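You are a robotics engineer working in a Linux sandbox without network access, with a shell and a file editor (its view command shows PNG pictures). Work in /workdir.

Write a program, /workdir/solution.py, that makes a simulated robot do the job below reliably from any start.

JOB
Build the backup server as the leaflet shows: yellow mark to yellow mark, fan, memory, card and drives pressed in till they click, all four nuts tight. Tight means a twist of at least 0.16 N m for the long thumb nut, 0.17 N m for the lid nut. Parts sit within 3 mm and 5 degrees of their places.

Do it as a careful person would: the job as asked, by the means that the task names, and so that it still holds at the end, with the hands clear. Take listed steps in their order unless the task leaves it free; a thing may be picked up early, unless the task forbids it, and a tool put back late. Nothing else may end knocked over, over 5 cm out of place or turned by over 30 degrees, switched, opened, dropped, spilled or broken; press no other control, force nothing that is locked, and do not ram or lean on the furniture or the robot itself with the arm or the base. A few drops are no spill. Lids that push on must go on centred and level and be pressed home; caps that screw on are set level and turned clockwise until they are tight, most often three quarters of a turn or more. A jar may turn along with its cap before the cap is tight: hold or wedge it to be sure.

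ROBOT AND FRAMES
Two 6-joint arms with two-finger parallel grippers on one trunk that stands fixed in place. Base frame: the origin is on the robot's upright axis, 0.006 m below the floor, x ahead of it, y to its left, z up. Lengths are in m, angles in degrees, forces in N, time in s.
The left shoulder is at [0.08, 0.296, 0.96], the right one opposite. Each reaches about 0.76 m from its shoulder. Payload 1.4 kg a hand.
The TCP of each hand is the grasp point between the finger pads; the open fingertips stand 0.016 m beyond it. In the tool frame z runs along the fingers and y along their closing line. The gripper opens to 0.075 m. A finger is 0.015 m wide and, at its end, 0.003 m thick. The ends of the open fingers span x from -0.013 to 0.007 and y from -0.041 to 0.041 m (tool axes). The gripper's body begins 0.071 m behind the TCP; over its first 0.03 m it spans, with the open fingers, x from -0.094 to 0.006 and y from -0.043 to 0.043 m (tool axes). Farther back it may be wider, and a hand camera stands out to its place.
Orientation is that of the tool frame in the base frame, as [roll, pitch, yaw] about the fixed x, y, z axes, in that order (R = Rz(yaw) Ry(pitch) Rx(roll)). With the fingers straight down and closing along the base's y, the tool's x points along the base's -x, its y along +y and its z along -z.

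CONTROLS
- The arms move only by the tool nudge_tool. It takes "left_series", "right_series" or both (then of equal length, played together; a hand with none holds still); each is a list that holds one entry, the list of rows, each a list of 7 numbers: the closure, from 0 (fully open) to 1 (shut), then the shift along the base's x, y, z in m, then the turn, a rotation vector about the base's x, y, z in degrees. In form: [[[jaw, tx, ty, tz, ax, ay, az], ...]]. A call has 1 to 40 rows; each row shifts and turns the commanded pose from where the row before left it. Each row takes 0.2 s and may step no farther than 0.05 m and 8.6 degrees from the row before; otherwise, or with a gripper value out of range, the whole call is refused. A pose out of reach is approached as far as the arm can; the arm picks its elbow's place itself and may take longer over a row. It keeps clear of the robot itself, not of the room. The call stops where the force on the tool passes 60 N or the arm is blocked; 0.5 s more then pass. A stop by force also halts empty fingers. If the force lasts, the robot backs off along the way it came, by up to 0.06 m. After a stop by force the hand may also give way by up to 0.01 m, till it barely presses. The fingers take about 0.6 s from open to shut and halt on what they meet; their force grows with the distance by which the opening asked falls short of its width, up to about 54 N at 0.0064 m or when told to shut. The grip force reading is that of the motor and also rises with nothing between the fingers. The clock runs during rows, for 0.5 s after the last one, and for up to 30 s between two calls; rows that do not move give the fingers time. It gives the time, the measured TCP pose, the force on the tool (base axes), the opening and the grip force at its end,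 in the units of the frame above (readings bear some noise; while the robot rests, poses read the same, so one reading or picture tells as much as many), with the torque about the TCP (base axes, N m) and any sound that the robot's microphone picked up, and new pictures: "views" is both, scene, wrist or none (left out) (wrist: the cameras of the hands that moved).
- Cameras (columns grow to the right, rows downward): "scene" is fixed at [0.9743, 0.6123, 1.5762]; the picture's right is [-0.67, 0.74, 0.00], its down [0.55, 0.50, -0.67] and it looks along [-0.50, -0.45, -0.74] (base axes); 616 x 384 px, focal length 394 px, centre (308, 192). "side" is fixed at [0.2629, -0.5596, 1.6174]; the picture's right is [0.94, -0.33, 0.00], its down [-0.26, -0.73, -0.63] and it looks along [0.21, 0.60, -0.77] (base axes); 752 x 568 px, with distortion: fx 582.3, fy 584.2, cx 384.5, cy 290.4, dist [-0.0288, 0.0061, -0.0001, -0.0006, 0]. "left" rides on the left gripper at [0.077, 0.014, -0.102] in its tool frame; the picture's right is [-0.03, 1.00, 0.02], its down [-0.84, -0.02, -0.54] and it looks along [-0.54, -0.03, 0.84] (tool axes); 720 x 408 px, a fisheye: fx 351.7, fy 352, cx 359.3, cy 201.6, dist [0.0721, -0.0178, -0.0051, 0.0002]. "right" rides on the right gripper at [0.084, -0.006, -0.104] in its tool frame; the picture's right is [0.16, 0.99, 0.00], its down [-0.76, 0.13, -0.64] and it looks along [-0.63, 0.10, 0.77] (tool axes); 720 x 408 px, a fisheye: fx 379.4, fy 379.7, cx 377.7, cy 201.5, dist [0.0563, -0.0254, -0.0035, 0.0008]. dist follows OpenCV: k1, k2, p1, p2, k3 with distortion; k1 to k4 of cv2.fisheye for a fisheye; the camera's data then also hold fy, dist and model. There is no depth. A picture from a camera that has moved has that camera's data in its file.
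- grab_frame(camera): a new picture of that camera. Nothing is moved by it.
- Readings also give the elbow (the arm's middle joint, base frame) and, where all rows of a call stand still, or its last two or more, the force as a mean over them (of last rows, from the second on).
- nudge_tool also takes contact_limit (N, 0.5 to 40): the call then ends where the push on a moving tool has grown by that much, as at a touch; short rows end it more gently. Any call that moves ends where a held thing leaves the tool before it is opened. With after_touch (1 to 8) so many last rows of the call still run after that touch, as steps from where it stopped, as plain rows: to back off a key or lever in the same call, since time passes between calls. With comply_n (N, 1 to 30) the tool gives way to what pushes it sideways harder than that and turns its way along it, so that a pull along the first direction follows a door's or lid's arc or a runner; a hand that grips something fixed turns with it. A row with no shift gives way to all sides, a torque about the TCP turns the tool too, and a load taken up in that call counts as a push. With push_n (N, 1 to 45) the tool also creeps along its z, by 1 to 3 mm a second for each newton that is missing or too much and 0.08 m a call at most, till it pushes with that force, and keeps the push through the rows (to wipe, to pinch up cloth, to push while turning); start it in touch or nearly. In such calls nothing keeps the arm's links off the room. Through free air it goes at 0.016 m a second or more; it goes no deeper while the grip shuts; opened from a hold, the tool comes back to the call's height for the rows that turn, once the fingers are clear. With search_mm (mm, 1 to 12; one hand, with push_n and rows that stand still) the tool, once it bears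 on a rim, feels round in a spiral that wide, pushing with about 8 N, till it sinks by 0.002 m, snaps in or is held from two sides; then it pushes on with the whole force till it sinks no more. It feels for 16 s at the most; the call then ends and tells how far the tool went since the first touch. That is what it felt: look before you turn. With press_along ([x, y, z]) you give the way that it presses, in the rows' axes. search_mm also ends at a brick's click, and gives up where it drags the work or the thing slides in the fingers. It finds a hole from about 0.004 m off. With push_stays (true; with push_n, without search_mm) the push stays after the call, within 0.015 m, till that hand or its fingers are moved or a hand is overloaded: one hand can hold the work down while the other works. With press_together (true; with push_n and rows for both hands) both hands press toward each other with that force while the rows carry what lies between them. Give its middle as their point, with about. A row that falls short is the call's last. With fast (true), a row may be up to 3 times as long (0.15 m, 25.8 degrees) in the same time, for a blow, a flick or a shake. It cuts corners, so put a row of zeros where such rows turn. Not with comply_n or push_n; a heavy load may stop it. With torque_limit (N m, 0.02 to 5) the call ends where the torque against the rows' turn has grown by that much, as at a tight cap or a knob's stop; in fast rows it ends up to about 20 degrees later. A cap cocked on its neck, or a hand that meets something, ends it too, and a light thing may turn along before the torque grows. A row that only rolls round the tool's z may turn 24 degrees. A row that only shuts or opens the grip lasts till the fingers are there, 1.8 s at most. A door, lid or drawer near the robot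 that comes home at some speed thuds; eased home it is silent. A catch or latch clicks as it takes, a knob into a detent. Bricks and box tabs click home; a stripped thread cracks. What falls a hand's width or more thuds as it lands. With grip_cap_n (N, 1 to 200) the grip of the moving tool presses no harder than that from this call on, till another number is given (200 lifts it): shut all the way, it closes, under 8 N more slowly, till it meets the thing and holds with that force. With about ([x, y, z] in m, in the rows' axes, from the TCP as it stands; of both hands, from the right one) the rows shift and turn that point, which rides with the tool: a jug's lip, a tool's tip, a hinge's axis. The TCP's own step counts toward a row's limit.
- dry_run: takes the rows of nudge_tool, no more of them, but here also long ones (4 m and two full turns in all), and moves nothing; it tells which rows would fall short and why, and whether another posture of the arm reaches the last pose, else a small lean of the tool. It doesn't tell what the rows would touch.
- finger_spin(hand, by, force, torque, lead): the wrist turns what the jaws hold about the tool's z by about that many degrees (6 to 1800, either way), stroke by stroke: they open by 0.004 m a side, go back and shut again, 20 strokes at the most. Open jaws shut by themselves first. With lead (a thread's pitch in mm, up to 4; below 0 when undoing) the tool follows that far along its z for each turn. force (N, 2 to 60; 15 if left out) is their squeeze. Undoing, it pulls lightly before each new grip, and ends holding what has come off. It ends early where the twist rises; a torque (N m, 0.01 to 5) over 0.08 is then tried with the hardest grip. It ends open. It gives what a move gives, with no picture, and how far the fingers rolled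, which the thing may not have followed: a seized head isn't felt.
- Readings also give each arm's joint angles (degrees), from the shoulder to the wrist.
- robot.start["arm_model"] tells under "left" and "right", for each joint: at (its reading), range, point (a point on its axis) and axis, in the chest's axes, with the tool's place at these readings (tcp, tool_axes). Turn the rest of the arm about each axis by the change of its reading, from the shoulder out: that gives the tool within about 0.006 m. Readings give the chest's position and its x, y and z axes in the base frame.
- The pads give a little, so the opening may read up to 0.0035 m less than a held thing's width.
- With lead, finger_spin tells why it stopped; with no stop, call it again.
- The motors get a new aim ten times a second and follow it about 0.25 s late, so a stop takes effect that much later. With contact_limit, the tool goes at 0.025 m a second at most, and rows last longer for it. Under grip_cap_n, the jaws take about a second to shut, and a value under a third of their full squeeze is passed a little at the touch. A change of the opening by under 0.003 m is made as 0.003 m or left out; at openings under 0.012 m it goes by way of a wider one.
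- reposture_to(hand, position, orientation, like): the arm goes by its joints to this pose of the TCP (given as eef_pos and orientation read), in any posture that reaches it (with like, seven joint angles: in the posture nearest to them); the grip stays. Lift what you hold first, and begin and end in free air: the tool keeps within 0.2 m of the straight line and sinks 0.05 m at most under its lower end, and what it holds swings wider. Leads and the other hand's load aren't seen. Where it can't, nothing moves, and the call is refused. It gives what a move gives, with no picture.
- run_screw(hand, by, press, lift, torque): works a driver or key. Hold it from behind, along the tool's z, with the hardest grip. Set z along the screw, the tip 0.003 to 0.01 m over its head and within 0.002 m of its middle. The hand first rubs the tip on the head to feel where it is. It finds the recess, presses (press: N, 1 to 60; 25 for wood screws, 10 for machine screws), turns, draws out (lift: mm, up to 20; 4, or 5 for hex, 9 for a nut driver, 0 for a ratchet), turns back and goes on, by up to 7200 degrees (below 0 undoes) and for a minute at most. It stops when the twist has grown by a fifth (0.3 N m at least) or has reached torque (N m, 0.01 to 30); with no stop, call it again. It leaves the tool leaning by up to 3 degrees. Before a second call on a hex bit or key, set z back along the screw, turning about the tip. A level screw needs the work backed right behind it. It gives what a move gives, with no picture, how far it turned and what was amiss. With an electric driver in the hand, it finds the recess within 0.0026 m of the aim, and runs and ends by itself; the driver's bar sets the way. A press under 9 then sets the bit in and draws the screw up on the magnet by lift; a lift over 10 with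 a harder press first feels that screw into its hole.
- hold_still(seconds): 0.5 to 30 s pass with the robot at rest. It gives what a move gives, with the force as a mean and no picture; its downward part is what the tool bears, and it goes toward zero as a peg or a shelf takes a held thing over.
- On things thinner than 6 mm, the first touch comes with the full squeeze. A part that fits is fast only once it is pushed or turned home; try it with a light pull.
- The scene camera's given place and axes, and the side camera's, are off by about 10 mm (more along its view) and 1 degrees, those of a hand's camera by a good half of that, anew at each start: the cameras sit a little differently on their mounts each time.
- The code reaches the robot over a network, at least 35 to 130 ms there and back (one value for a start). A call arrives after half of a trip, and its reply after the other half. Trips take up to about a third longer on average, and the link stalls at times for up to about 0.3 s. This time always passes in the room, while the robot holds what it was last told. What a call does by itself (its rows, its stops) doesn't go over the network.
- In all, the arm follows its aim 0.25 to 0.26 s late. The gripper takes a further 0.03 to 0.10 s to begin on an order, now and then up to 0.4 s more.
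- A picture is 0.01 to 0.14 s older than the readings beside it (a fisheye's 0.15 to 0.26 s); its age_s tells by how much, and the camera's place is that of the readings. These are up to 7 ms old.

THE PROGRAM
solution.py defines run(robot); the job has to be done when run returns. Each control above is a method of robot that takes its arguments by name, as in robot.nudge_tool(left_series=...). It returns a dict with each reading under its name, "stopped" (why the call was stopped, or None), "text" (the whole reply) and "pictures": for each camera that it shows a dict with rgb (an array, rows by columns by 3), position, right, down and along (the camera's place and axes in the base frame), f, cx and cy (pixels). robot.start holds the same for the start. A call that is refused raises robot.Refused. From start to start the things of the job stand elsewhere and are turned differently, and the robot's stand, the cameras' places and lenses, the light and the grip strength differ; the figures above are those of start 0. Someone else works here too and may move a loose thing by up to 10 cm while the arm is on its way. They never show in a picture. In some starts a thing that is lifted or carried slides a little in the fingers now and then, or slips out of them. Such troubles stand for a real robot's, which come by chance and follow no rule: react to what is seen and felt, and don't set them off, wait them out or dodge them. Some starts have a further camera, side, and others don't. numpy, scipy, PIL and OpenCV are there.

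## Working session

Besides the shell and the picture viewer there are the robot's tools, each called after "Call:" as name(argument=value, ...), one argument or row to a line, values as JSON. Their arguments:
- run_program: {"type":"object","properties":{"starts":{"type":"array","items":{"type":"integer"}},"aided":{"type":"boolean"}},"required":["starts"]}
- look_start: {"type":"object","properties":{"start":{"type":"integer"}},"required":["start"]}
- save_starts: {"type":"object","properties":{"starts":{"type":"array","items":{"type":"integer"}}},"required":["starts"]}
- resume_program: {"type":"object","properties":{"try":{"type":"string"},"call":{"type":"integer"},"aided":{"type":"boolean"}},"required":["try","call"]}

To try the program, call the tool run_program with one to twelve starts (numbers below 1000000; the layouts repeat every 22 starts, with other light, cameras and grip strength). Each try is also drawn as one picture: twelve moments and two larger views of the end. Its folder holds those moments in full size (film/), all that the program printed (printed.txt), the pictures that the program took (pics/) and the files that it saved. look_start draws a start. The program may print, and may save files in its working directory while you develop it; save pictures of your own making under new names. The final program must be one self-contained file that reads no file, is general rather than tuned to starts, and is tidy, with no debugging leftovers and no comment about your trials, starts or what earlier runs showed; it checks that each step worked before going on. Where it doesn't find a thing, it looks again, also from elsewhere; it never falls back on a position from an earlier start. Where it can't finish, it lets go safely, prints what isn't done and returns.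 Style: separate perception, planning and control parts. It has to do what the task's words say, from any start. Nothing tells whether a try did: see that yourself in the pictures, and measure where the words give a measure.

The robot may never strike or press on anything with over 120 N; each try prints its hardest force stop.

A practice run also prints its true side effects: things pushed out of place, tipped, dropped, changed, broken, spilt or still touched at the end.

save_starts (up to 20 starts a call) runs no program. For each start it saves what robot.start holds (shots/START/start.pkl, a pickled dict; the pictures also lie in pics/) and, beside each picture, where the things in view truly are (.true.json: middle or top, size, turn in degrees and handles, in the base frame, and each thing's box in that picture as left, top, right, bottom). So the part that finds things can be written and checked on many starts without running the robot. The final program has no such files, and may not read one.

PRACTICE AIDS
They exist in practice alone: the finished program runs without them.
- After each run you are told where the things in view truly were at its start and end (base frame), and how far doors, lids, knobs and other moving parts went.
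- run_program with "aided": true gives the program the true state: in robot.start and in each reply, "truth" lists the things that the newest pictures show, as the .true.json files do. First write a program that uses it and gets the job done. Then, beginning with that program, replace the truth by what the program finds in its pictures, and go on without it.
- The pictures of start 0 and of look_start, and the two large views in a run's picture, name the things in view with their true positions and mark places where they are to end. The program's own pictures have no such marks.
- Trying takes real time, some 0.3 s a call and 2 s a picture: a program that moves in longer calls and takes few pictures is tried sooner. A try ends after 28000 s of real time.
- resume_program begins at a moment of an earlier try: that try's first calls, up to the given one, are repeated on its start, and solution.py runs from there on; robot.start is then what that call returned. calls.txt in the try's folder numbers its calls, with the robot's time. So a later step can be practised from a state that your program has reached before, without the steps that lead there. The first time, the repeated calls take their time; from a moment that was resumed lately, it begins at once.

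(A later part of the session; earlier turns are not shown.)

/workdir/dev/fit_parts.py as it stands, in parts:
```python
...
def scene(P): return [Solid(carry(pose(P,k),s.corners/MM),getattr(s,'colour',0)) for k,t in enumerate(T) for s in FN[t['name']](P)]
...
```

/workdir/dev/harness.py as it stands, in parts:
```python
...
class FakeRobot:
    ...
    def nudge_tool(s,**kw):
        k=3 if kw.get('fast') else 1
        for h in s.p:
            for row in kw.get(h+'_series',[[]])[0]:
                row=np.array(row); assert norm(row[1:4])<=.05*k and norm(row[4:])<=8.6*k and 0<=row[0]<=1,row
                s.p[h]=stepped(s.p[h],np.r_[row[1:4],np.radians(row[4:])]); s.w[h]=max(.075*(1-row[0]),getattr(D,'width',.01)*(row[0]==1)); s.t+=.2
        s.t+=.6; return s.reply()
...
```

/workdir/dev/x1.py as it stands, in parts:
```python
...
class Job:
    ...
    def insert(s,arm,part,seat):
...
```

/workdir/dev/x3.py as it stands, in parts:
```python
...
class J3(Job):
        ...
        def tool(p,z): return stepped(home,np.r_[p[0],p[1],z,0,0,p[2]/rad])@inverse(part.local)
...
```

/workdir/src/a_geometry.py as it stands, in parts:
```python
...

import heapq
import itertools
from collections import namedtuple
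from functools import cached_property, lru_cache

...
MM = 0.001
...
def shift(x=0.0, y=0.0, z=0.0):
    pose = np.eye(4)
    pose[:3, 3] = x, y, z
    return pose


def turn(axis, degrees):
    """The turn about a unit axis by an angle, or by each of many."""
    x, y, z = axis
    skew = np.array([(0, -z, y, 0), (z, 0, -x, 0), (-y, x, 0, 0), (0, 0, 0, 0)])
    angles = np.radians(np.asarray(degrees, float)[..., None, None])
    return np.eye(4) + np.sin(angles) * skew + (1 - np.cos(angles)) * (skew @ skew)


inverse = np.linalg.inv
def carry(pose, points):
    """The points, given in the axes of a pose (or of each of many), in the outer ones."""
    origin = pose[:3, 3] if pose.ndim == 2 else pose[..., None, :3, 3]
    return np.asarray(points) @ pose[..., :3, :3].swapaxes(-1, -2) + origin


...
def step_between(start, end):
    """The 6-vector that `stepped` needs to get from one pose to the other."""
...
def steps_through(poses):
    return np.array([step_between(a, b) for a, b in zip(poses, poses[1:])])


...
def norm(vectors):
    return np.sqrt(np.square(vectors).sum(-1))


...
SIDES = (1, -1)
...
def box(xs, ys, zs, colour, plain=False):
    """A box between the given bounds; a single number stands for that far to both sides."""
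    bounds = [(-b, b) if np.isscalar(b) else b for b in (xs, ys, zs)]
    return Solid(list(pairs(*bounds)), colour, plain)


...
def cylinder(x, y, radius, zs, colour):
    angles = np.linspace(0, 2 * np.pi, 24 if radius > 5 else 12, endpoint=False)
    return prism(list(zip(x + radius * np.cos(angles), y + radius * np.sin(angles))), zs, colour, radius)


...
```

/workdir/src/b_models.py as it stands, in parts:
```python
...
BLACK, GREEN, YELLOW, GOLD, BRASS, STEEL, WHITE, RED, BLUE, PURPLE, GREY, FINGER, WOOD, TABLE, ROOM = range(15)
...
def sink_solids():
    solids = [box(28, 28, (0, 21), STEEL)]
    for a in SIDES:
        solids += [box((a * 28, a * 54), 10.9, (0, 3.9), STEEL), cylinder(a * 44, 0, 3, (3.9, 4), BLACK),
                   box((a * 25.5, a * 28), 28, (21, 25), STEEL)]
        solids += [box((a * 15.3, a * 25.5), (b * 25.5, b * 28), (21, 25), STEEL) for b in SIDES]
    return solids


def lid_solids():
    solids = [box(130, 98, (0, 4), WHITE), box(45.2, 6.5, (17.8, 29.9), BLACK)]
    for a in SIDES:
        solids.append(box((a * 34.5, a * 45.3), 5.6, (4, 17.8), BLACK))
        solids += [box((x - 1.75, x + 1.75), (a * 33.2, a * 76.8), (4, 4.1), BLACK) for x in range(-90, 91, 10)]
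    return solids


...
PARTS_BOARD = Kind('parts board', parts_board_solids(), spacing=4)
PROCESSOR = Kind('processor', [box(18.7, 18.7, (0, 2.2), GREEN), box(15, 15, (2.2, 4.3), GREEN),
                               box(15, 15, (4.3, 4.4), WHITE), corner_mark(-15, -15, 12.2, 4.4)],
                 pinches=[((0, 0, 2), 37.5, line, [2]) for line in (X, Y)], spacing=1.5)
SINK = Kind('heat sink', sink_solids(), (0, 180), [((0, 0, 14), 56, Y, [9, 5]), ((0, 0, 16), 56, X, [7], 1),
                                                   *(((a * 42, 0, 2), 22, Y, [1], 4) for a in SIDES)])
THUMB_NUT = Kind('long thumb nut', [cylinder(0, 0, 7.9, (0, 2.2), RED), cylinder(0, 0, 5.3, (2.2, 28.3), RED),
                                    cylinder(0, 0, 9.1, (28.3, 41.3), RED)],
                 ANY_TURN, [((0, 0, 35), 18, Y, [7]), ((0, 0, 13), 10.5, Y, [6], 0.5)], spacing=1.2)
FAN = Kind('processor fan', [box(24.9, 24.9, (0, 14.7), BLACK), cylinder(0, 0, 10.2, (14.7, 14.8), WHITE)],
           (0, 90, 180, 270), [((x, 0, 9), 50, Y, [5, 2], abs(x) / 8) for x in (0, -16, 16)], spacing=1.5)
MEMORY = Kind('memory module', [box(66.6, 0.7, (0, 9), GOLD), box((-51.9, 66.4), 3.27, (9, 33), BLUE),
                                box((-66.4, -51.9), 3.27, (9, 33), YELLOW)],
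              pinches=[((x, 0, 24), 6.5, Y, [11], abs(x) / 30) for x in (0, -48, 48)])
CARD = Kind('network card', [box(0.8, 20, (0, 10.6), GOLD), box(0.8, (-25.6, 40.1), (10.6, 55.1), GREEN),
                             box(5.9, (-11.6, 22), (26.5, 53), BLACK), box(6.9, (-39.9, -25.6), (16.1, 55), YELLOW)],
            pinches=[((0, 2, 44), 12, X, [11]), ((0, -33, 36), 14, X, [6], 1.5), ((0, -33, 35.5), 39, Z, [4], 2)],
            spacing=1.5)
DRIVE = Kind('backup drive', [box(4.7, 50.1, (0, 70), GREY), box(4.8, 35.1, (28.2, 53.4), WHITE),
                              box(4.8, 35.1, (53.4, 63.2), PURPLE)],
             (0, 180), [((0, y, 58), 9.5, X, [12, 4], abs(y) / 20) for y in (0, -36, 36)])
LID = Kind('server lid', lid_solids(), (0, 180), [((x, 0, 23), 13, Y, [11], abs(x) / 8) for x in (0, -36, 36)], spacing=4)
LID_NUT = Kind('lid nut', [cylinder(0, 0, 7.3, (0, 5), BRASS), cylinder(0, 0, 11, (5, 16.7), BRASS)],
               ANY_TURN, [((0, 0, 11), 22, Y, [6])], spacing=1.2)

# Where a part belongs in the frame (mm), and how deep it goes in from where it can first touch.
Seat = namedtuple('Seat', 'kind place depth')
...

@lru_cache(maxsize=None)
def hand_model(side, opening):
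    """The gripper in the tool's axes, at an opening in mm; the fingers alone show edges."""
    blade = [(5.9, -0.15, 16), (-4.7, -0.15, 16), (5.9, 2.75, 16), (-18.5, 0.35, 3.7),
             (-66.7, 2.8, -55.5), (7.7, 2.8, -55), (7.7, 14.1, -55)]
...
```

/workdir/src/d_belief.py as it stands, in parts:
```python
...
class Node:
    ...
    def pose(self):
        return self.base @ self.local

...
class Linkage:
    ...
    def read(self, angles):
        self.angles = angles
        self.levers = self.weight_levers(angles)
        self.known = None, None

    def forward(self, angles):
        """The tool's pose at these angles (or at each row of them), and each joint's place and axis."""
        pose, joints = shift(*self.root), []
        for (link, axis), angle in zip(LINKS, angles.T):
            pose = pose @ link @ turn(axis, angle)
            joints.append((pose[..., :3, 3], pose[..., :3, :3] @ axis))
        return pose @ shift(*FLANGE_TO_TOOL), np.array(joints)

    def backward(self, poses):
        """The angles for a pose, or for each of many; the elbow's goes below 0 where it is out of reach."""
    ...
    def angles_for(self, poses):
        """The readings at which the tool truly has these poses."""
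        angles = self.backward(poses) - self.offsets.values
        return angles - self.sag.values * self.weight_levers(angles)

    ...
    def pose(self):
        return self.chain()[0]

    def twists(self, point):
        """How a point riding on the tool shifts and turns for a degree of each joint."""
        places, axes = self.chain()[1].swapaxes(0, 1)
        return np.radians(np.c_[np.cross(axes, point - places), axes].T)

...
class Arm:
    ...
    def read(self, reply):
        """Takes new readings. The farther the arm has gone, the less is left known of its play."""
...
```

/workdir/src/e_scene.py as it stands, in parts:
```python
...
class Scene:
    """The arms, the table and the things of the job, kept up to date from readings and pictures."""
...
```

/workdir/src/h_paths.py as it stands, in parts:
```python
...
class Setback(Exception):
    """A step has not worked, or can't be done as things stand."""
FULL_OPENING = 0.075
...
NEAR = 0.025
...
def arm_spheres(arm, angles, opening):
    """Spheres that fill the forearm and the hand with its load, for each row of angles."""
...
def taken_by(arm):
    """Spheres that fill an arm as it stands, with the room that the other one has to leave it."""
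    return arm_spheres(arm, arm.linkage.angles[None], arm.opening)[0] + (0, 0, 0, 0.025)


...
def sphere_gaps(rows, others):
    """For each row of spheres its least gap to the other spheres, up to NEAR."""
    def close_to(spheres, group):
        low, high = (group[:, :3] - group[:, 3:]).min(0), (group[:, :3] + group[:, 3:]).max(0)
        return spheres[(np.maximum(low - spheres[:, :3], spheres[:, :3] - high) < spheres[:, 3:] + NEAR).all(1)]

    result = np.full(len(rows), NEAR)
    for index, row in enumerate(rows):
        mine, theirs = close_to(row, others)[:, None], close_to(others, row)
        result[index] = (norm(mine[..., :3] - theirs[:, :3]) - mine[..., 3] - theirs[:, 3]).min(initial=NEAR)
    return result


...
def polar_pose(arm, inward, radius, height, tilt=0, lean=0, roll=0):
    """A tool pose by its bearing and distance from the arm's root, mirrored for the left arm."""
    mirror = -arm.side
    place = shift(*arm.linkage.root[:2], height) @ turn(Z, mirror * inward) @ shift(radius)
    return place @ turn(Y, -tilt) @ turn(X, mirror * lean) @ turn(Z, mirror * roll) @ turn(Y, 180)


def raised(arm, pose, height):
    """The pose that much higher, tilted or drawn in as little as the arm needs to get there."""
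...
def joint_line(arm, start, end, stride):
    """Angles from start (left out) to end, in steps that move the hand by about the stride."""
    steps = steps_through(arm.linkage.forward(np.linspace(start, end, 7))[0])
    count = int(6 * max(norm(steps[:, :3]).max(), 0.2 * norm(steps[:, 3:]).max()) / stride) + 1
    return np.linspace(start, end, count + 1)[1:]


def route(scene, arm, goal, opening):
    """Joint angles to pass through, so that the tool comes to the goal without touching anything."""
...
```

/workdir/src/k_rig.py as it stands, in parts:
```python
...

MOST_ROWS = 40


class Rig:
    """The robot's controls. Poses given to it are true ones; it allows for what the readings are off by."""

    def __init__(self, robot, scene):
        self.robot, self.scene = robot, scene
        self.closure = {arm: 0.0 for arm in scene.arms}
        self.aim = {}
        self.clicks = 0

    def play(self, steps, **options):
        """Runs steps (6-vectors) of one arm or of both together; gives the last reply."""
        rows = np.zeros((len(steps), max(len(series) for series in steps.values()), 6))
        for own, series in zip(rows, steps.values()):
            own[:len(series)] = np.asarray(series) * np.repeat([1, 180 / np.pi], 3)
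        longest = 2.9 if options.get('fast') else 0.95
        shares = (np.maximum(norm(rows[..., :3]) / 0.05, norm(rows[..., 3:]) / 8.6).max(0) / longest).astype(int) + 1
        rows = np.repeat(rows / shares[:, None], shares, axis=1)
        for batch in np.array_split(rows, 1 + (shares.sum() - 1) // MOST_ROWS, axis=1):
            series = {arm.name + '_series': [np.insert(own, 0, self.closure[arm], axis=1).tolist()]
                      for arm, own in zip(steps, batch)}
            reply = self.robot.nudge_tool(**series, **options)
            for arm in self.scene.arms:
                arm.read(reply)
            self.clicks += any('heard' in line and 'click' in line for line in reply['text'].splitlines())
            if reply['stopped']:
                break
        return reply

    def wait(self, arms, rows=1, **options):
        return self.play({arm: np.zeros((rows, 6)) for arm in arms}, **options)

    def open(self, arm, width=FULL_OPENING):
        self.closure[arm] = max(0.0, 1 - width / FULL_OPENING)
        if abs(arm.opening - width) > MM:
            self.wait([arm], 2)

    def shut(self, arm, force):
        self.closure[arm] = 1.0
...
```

```bash
cd /workdir; grep -c "other arm" runs/011*/say.txt; python - <<'E'
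p='src/b_models.py'; s=open(p).read()
def R(a,b):
    global s
    assert a in s,a
    s=s.replace(a,b)
R("box(28, 28, (0, 21), STEEL)","box(28, 28, (1, 21), STEEL)")
R("box((a * 28, a * 54), 10.9, (0, 3.9), STEEL), cylinder(a * 44, 0, 3, (3.9, 4), BLACK)","box((a * 28, a * 53.6), 10.9, (1, 4.2), STEEL), cylinder(a * 44, 0, 3, (4.2, 4.3), BLACK)")
R("box(130, 98, (0, 4), WHITE), box(45.2, 6.5, (17.8, 29.9), BLACK)","box(130, 98, (0.9, 4), WHITE), box(45.3, 6.5, (17.8, 30), BLACK)")
R("[box(18.7, 18.7, (0, 2.2), GREEN), box(15, 15, (2.2, 4.3), GREEN),","[box(18.75, 18.75, (0.8, 2.6), GREEN), box(15, 15, (2.6, 4.3), GREEN),")
R("37.5, line, [2])","37.5, line, [3])")
R("[cylinder(0, 0, 7.9, (0, 2.2), RED), cylinder(0, 0, 5.3, (2.2, 28.3), RED),","[cylinder(0, 0, 7.9, (0, 1.9), RED), cylinder(0, 0, 5.3, (1.9, 29), RED),")
R("cylinder(0, 0, 9.1, (28.3, 41.3), RED)","cylinder(0, 0, 8.9, (29, 41.7), RED)")
R("box(66.6, 0.7, (0, 9), GOLD), box((-51.9, 66.4), 3.27, (9, 33), BLUE)","box(66.5, 0.75, (0, 9), GOLD), box((-52, 66.3), 3.15, (9, 33), BLUE)")
R("box((-66.4, -51.9), 3.27,","box((-66.3, -52), 3.15,")
R("box(0.8, (-25.6, 40.1), (10.6, 55.1), GREEN)","box(0.8, (-24, 40.1), (10.5, 55.1), GREEN)"); R("box(0.8, 20, (0, 10.6), GOLD)","box(0.8, 20, (0, 10.5), GOLD)")
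R("box(5.9, (-11.6, 22), (26.5, 53), BLACK), box(6.9, (-39.9, -25.6), (16.1, 55), YELLOW)","box(6, (-12, 22), (26.4, 53), BLACK), box(6.9, (-40.1, -24), (16.1, 55), YELLOW)")
R("box(4.7, 50.1, (0, 70), GREY), box(4.8, 35.1, (28.2, 53.4), WHITE)","box(4.75, 50.2, (0, 70), GREY), box(4.85, 35.2, (27.8, 53.3), WHITE)"); R("box(4.8, 35.1, (53.4, 63.2), PURPLE)","box(4.85, 35.2, (53.3, 63.1), PURPLE)")
a=s.index('# Where a part belongs'); b=s.index('\n\n\n@lru_cache')
s=s[:a]+'''# Where a part belongs in the frame (mm); how far above that it can first touch, and below which height it
# has surely entered; and, where it goes into a slot and not over studs, from the slot's middle to its end.
Seat = namedtuple('Seat', 'kind place depth entered slot', defaults=[(0, 0, 0)])
SEATS = [Seat(PROCESSOR, (-20, 0, 18), 2.5, 5),
         Seat(SINK, (-20, 0, 22.4), 16, 9),
         *(Seat(THUMB_NUT, (-20 + a * 44, 0, 26.5), 12, 8.5) for a in SIDES),
         Seat(FAN, (-20, 0, 43.4), 4, 2.5, (25, 0, 0)),
         *(Seat(MEMORY, (-20, a * 60, 12), 10, 4.5, (66.5, 0, 0)) for a in SIDES),
         Seat(CARD, (-103, 0, 12), 10, 4.5, (0, 20, 0)),
         *(Seat(DRIVE, (x, 0, 12), 30, 20, (0, 50, 0)) for x in (72, 102)),
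         Seat(LID, (0, 0, 96), 14, 3),
         *(Seat(LID_NUT, (a * 120, a * 88, 100), 10, 7.5) for a in SIDES)]'''+s[b:]
open(p,'w').write(s)

p='src/h_paths.py'; s=open(p).read()
R('''    """Spheres that fill an arm as it stands, with the room that the other one has to leave it."""
    return arm_spheres(arm, arm.linkage.angles[None], arm.opening)[0] + (0, 0, 0, 0.025)''','''    return arm_spheres(arm, arm.linkage.angles[None], arm.opening)[0]''')
R('''    """For each row of spheres its least gap to the other spheres, up to NEAR."""''','''    """For each row of spheres its least gap to those of the other arm, up to NEAR; thick parts count as thicker."""''')
R('''    result = np.full(len(rows), NEAR)
    for index, row in enumerate(rows):''','''    result, others = np.full(len(rows), NEAR), others * (1, 1, 1, 1.35)
    for index, row in enumerate(rows * (1, 1, 1, 1.35)):''')
open(p,'w').write(s)

p='src/k_rig.py'; s=open(p).read()
a=s.index('MOST_ROWS')
s=s[:a]+'''MOST_ROWS = 40
JOINT_STIFFNESS = np.array([1.4, 1.3, 1.5, 0.4, 0.19, 0.19])  # N m for a degree
FULL_GRIP = 200


class Rig:
    """The robot's controls. Poses given to it are true ones; it allows for sag and for the readings' errors."""

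    def __init__(self, robot, scene):
        self.robot, self.scene = robot, scene
        self.closure = {arm: 0.0 for arm in scene.arms}
        self.command = {arm: arm.reading for arm in scene.arms}
        self.sag = {arm: np.zeros(6) for arm in scene.arms}
        self.clicks = 0

    def play(self, commands, stride=0.04, **options):
        """Takes the commands of one arm or both through poses, in rows no longer than the stride."""
        rows = np.zeros((len(commands), max(len(poses) for poses in commands.values()), 6))
        for own, (arm, poses) in zip(rows, commands.items()):
            own[:len(poses)] = steps_through([self.command[arm], *poses]) * np.repeat([1, 180 / np.pi], 3)
            self.command[arm] = poses[-1]
        widest = 24 if options.get('fast') else min(8.2, 1000 * stride)
        shares = np.maximum(norm(rows[..., :3]) / stride, norm(rows[..., 3:]) / widest).max(0).astype(int) + 1
        rows = np.repeat(rows / shares[:, None], shares, axis=1)
        fell_short = set()
        for batch in np.array_split(rows, 1 + (shares.sum() - 1) // MOST_ROWS, axis=1):
            series = {arm.name + '_series': [np.insert(own, 0, self.closure[arm], axis=1).tolist()]
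                      for arm, own in zip(commands, batch)}
            reply = self.robot.nudge_tool(**series, **options)
            for arm in self.scene.arms:
                arm.read(reply)
            self.clicks += bool(re.search('heard.*(snap|click)', reply['text']))
            fell_short |= {arm for arm in commands if reply['stopped'] or f'{arm.name} hand out of' in reply['text']}
            if reply['stopped']:
                break
        for arm in fell_short:
            self.command[arm], self.sag[arm] = arm.reading, np.zeros(6)
        if reply['stopped']:
            raise Setback(reply['stopped'].split(';')[0])
        return reply

    def wait(self, arms, rows=1, **options):
        return self.play({arm: [self.command[arm]] * rows for arm in arms}, **options)

    def open(self, arm, width=FULL_OPENING):
        self.closure[arm] = max(0.0, 1 - width / FULL_OPENING)
        if abs(arm.opening - width) > MM:
            self.wait([arm], 2)

    def shut(self, arm, force):
        self.closure[arm] = 1.0
        self.wait([arm], 3, grip_cap_n=force)

    def take_as_free(self, arm):
        """Takes the present gap between command and reading as the one at which the tool presses on nothing."""
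        self.sag[arm] = arm.linkage.backward(self.command[arm]) - arm.linkage.angles

    def commands_for(self, arm, angles):
        return arm.linkage.forward(np.clip(angles + self.sag[arm], JOINT_LOW, JOINT_HIGH))[0]

    def swing(self, ways):
        """Takes one arm or both through joint angles in free air, gently at both ends."""
        commands = {}
        for arm, stops in ways.items():
            angles = np.vstack([stops[0]] + [joint_line(arm, a, b, 0.028) for a, b in zip(stops, stops[1:])])
            eased = [angles[:2].mean(0), *angles[1:-1], angles[-2:].mean(0), angles[-1]]
            commands[arm] = self.commands_for(arm, np.array(eased))
        self.play(commands)
        for arm in ways:
            self.take_as_free(arm)

    def travel(self, arm, goal, opening=None):
        """Goes to a pose by a free way; an empty hand can take a new opening as it goes."""
        stops = route(self.scene, arm, goal, opening or 0.0)
        if opening is not None:
            self.closure[arm] = max(0.0, 1 - opening / FULL_OPENING)
        self.swing({arm: stops})

    def lead(self, paths, stride=0.01, force=np.zeros(3), at=np.zeros(3), **options):
        """Takes one tool or both straight through poses. Held up there, a tool would exert the force at that point."""
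        commands = {}
        for arm, poses in paths.items():
            angles = arm.linkage.angles_for(np.array([arm.tool.pose, *poses]) @ inverse(arm.tool.local))
            wound = force @ np.degrees(arm.linkage.twists(at)[:3]) / JOINT_STIFFNESS
            commands[arm] = self.commands_for(arm, angles[1:] + arm.linkage.angles - angles[0] + wound)
        return self.play(commands, stride, **options)

    def settle(self, arm, goal, tolerance=0.5 * MM, tries=6):
        """Goes straight to a pose in free air, and makes up for sag and friction till the readings agree."""
        for _ in range(tries):
            if norm(step_between(arm.tool.pose, goal) * (1, 1, 0.5, 0.06, 0.06, 0.06)) > tolerance:
                self.lead({arm: [goal]})
                self.take_as_free(arm)
'''
open(p,'w').write(s)
p='src/a_geometry.py'; s=open(p).read(); R('import itertools\n','import itertools\nimport re\n'); R('import heapq\n',''); open(p,'w').write(s)
E
cat > dev/x4.py <<'E'
from x1 import *
@guarded
def run(robot):
    sc=Scene(robot.start); rig=Rig(robot,sc); R=sc.arms[1]; rig.closure[R]=1.
    z=[t for t in D.truth if t['name']=='server frame'][0]['foot_top_z'][0]
    for az,r,roll in((45,.38,0),(47,.44,90)):
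        P=polar_pose(R,az,r,z+.016,0,0,roll); rig.swing({R:[R.linkage.angles,R.linkage.backward(raised(R,P,.18))]}); rig.settle(R,shift(z=.05)@P,MM,3); rig.settle(R,shift(z=.035)@P,MM,1)
        tip=lambda:carry(R.tool.pose,[0,0,.016])
        for k in range(20):
            h=R.tool.pose[2,3]; P[2,3]=h; rig.lead({R:[P]},.004,-3*Z,tip()); say('down',sb(P,R.tool.pose))
            if h-R.tool.pose[2,3]<.0007: break
        P=R.tool.pose
        def push(F,dq=None):
            rig.lead({R:[P]},.008,np.array(F,float),tip())
            if dq is not None: rig.play({R:[R.linkage.forward(R.linkage.backward(rig.command[R])+dq)[0]]},.008)
            rig.wait([R],4); say(F,dq,sb(P,R.tool.pose).round(1),turn(Z,-az)[:3,:3]@D.last['right_mean force'],'e',(R.linkage.backward(rig.command[R])-R.linkage.angles-rig.sag[R]).round(1))
        for f in(3,6,12,20): push((0,0,-f))
        for j in(3,4):
            for s in(5,-5): push((0,0,-20),s*np.eye(6)[j])
        for F in((3,3),(-3,-3),(-3,3),(3,-3)): push(F+(-20,))
        for f in(30,40,48,20,3,0): push((0,0,-f))
        rig.lead({R:[raised(R,P,.18)]})
E
```

```text
runs/011_start30/say.txt:1
runs/011_start33/say.txt:0
runs/011_start37/say.txt:1
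```

Call:
run_program(
  starts=[15],
  aided=true,
)

```text
start 15: the program ran to its end; ended at 120 s after 94 calls; force stops 0; side effects: none; picture: runs/013_start15/film.png
truly, at the start (base frame, m): server frame middle [0.533, 0.004, 0.797], turned -84.0 degrees; processor middle [0.4, -0.238, 0.762], turned -153.0 degrees; heat sink middle [0.353, -0.378, 0.763], turned 172.0 degrees; server lid middle [0.494, 0.282, 0.768], turned -169.0 degrees; long thumb nut middle [0.462, -0.373, 0.772], turned -149.0 degrees; long thumb nut middle [0.542, -0.378, 0.772], turned -95.0 degrees; processor fan middle [0.52, -0.452, 0.756], turned -134.0 degrees; memory module middle [0.466, -0.28, 0.768], turned -86.0 degrees; memory module middle [0.504, -0.277, 0.768], turned -86.0 degrees; network card middle [0.542, -0.273, 0.779], turned -176.0 degrees; backup drive middle [0.583, -0.271, 0.786], turned 4.0 degrees; backup drive middle [0.639, -0.244, 0.786], turned 4.0 degrees; lid nut middle [0.342, 0.081, 0.753], turned 162.0 degrees; lid nut middle [0.318, 0.31, 0.762], turned -98.0 degrees; lid board middle [0.464, 0.271, 0.749], turned -82.0 degrees; server parts board middle [0.507, -0.31, 0.758], turned -86.0 degrees
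truly, at the end (base frame, m): server frame middle [0.533, 0.004, 0.797], turned -84.0 degrees; processor middle [0.4, -0.238, 0.762], turned -153.0 degrees; heat sink middle [0.353, -0.378, 0.763], turned 172.0 degrees; server lid middle [0.494, 0.282, 0.768], turned -169.0 degrees; long thumb nut middle [0.462, -0.373, 0.772], turned -149.0 degrees; long thumb nut middle [0.542, -0.378, 0.772], turned -95.0 degrees; processor fan middle [0.52, -0.452, 0.756], turned -134.0 degrees; memory module middle [0.466, -0.28, 0.768], turned -86.0 degrees; memory module middle [0.504, -0.277, 0.768], turned -86.0 degrees; network card middle [0.542, -0.273, 0.779], turned -176.0 degrees; backup drive middle [0.583, -0.271, 0.786], turned 4.0 degrees; backup drive middle [0.639, -0.244, 0.786], turned 4.0 degrees; lid nut middle [0.342, 0.081, 0.753], turned 162.0 degrees; lid nut middle [0.318, 0.31, 0.762], turned -98.0 degrees; server parts board middle [0.507, -0.31, 0.758], turned -86.0 degrees; lid board middle [0.464, 0.271, 0.749], turned -82.0 degrees
```

```bash
cd /workdir; sed 's/  */ /g; s/\[ /[/g; s/None //' runs/013_start15/say.txt | cut -c1-200
```

```text
 #1 nudge_tool | right hand out of reach, approached as far as the arm can: row 21 (row 21: the arm would meet the other arm; short by 0.012 m and 1.0 degrees)
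 #2 nudge_tool | right hand out of reach, approached as far as the arm can: row 1 (row 1: the arm would meet the other arm; short by 0.01 m and 0.0 degrees)
 #3 nudge_tool | right hand out of reach, approached as far as the arm can: row 1 (row 1: the arm would meet the other arm; short by 0.01 m and 0.0 degrees)
 #4 nudge_tool | right hand out of reach, approached as far as the arm can: row 1 (row 1: the arm would meet the other arm; short by 0.01 m and 0.0 degrees)
 #5 nudge_tool | right hand out of reach, approached as far as the arm can: row 1 (row 1: the arm would meet the other arm; short by 0.01 m and 0.0 degrees)
 #6 nudge_tool | right hand out of reach, approached as far as the arm can: row 1 (row 1: the arm would meet the other arm; short by 0.005 m and 0.0 degrees)
down [30.1 -59.4 0. 0.13 -0.15 -5.3 ]
(0, 0, -3) [1.5 1.2 -3.9 -0.1 0.3 -0.1] [-3.66 -0.27 -0.06] e [0. -0. 0.7 -0.1 0. -0.1]
(0, 0, -6) [1.6 0.8 -7.9 -0.2 0.5 -0. ] [-0.69 -0.31 1.77] e [0.1 0.6 0.4 0.2 0.1 0.1]
(0, 0, -12) [1.3 0.2 -23.2 -1.6 2.6 -0.1] [-0.3 -0.81 0.94] e [0.2 -0.4 1.4 -0.5 0. 0.1]
(0, 0, -20) [-1.2 0.2 -43.8 -2.9 4.5 0.1] [-4.05 0.35 -0.81] e [-0. -0.6 0.8 -0.5 -0.1 0. ]
(0, 0, -20) [0. 0. 0. 5. 0. 0.] [-13.3 -8.3 -38.6 -5.1 7.6 0. ] [0.13 -0.25 0.1 ] e [-0.1 -0.8 1. 0. -0. -0. ]
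(0, 0, -20) [-0. -0. -0. -5. -0. -0.] [20.5 17. -48.7 0.9 -0.7 0.1] [-1.17 -0.43 -0.74] e [-0.2 -1. 0.9 -0.7 0. -0.1]
(0, 0, -20) [0. 0. 0. 0. 5. 0.] [3.6 -12.1 -44.6 -7.2 2.9 0.2] [1.53 -0.25 0.64] e [-0. -0.6 1.1 -0.4 0.6 -0.1]
(0, 0, -20) [-0. -0. -0. -0. -5. -0.] [-8.4 18.5 -45. 2.6 7.6 -0.4] [0.98 -0.34 -0.24] e [-0.1 -1.2 1.2 -0.6 -0.2 -0. ]
(3, 3, -20) [11.8 6.9 -46.9 -1.9 1.4 0.4] [-1.23 -0.13 -1.58] e [-0.1 -1.2 0.6 -0.6 0.4 -0.2]
(-3, -3, -20) [-11. -8.4 -44.8 -5.3 7.2 0.2] [-1.92 0.24 -0.49] e [-0.2 -0.7 1.3 -0.3 -0.1 0.1]
 #31 nudge_tool | right hand out of reach, approached as far as the arm can: row 3 (row 3: the arm would meet the other arm; short by 0.006 m and 2.0 degrees)
(-3, 3, -20) [-10. 2.8 -46.3 -2.4 7.1 -0.3] [-0.98 -1.01 -0.99] e [0. -0. 0. 0. 0.1 0. ]
(3, -3, -20) [14.9 -8.2 -41.8 -4.8 0.1 0.5] [3.7 -0.4 0.5] e [-0.5 -0.2 0.4 0.1 0.6 -0.3]
(0, 0, -30) [-8.3 7.2 -62.2 -2. 7.3 -0.1] [-2.54 0.19 -0.03] e [-0.4 0.2 0.8 -0.2 0.1 0.1]
(0, 0, -40) [1.6 2.5 -81.1 -4.3 5.1 0.7] [-1.38 0.25 0.68] e [-0.4 0.8 0.2 0. 0.6 -0.3]
(0, 0, -48) [-3.4 5.6 -99.4 -3.8 7.5 0.5] [0.88 -0.18 0.92] e [-0.5 0.9 0.2 0.3 0. 0.1]
(0, 0, -20) [3.1 5.6 -47.9 -2.1 3.6 0.2] [2.02 -1.1 -1.61] e [-0.2 -1.1 0.6 -0.1 0.5 -0.2]
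 #43 nudge_tool | right hand out of reach, approached as far as the arm can: row 1 (row 1: the arm would meet the other arm; short by 0.004 m and 0.0 degrees)
(0, 0, -3) [2.5 4.9 -44.1 -2.2 3.7 0.2] [-0.11 -1.2 -2.22] e [0. -0. 0. 0. -0. 0.]
 #45 nudge_tool | right hand out of reach, approached as far as the arm can: row 1 (row 1: the arm would meet the other arm; short by 0.005 m and 1.0 degrees) / the right forearm leant on something, u
(0, 0, 0) [2.4 3.9 -42.1 -1.9 3.2 0.1] [0.45 -1.51 -2. ] e [0.1 0. 0. -0.1 0.1 0.1]
 #47 nudge_tool | right hand out of reach, approached as far as the arm can: row 1 (row 1: the arm would meet the other arm; short by 0.009 m and 2.0 degrees)
 #48 nudge_tool | right hand out of reach, approached as far as the arm can: row 1 (row 1: the arm would meet the other arm; short by 0.003 m and 4.0 degrees)
 #49 nudge_tool | right hand out of reach, approached as far as the arm can: row 1 (row 1: the arm would meet the other arm; short by 0.01 m and 6.0 degrees)
 #50 nudge_tool | right hand out of reach, approached as far as the arm can: row 1 (row 1: the arm would meet the other arm; short by 0.009 m and 6.0 degrees)
 #51 nudge_tool | right hand out of reach, approached as far as the arm can: row 1 (row 1: the arm would meet the other arm; short by 0.01 m and 6.0 degrees)
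 #52 nudge_tool | right hand out of reach, approached as far as the arm can: row 1 (row 1: the arm would meet the other arm; short by 0.01 m and 6.0 degrees)
 #53 nudge_tool | right hand out of reach, approached as far as the arm can: row 1 (row 1: the arm would meet the other arm; short by 0.005 m and 3.0 degrees)
down [1.12 -108.6 0. -3.94 0.79 -97.18]
(0, 0, -3) [1.2 0.9 -0.5 0.2 -0.2 -0. ] [2.86 -1.72 0.42] e [0. 0.7 0.5 -0.1 -0. -0. ]
(0, 0, -6) [1.1 1.1 -2.6 0.2 -0.2 0.1] [-1.22 -0.51 0.99] e [-0. 1.5 0.5 -0.1 -0. 0. ]
(0, 0, -12) [-1.9 0.2 -16.4 -0.9 1.1 0.3] [-0.11 -0.45 0.93] e [-0.3 1.6 0.1 -0.1 -0.2 0. ]
(0, 0, -20) [-3.6 -0.7 -34.6 -1.8 2.6 0.3] [-2.69 0.36 -0.04] e [-0.2 1.5 0. -0.2 -0.2 0. ]
(0, 0, -20) [0. 0. 0. 5. 0. 0.] [-16.8 -9.9 -28.8 -4.3 5.9 0.3] [-0.27 -0.1 -0.02] e [-0.3 1.3 0.1 0.2 -0.2 -0. ]
(0, 0, -20) [-0. -0. -0. -5. -0. -0.] [19.5 16.4 -40.6 2.2 -2.9 0.4] [0.7 0.03 0.22] e [-0.3 1.1 0. 0. -0.2 0. ]
(0, 0, -20) [0. 0. 0. 0. 5. 0.] [-0.4 -15. -37.5 -6.8 1.2 0.9] [1.03 -0.42 0.07] e [-0.3 1.3 -0.1 0.1 0. 0. ]
(0, 0, -20) [-0. -0. -0. -0. -5. -0.] [-10. 17.8 -36.8 3.8 5.4 -0.5] [1.44 -0.35 -0.03] e [-0.3 1. 0. 0.2 -0.5 0. ]
(3, 3, -20) [10.3 6.5 -38.1 -0.5 -0.7 0.8] [0.95 -0.27 -0.37] e [-0.2 0.9 -0.3 0.2 0.4 0. ]
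(-3, -3, -20) [-13.9 -10.6 -36.8 -4.5 5.5 0.3] [-1.35 0.45 -0.02] e [-0.3 1.3 0.4 0.2 -0.3 0. ]
(-3, 3, -20) [-10.7 17.2 -37.8 1.8 4. 0.4] [2.23 -0.71 -0.07] e [-0.3 1. -0.3 0.4 -0.5 0.3]
(3, -3, -20) [12.1 -15.4 -35.8 -5.4 -0.8 0.9] [-2.93 1.08 -0.42] e [-0.5 1.1 0.1 0. 0.1 -0.2]
(0, 0, -30) [-8.6 4.7 -55.9 -0.7 5. -0.3] [0.3 -0.39 0.84] e [-0.3 1.9 -0.3 0.2 -0.5 0.2]
(0, 0, -40) [-2.3 -3.1 -77.2 -3.9 3.7 0.8] [-0.87 0.19 0.7 ] e [-0.3 1.8 -0.3 0.2 0.2 -0.2]
(0, 0, -48) [-6.4 1.9 -95.1 -2.8 5.7 0.3] [-1.86 0.44 0.65] e [-0.4 1.6 -0.1 -0.1 -0.4 0.1]
(0, 0, -20) [2.2 2.9 -40.2 -1.4 1.3 0.4] [2.38 -0.46 -0.63] e [-0.3 0.9 -0.5 0.6 -0.2 -0.1]
 #90 nudge_tool | the right forearm leant on something, up to 5 N
(0, 0, -3) [-0.2 0.2 -7.3 -0.4 0.2 0.2] [0.57 -0.9 -2.11] e [-0.2 0.2 -0.4 0.5 -0.3 0. ]
(0, 0, 0) [0.8 0. -0.3 0.2 -0.5 0. ] [0.9 -0.89 -1.54] e [-0. 0.4 -0.6 0.7 -0.2 0. ]
 #94 nudge_tool | right hand out of reach, approached as far as the arm can: row 1 (row 1: the arm would meet the other arm; short by 0.004 m and 1.0 degrees) / the right forearm leant on something, u
```

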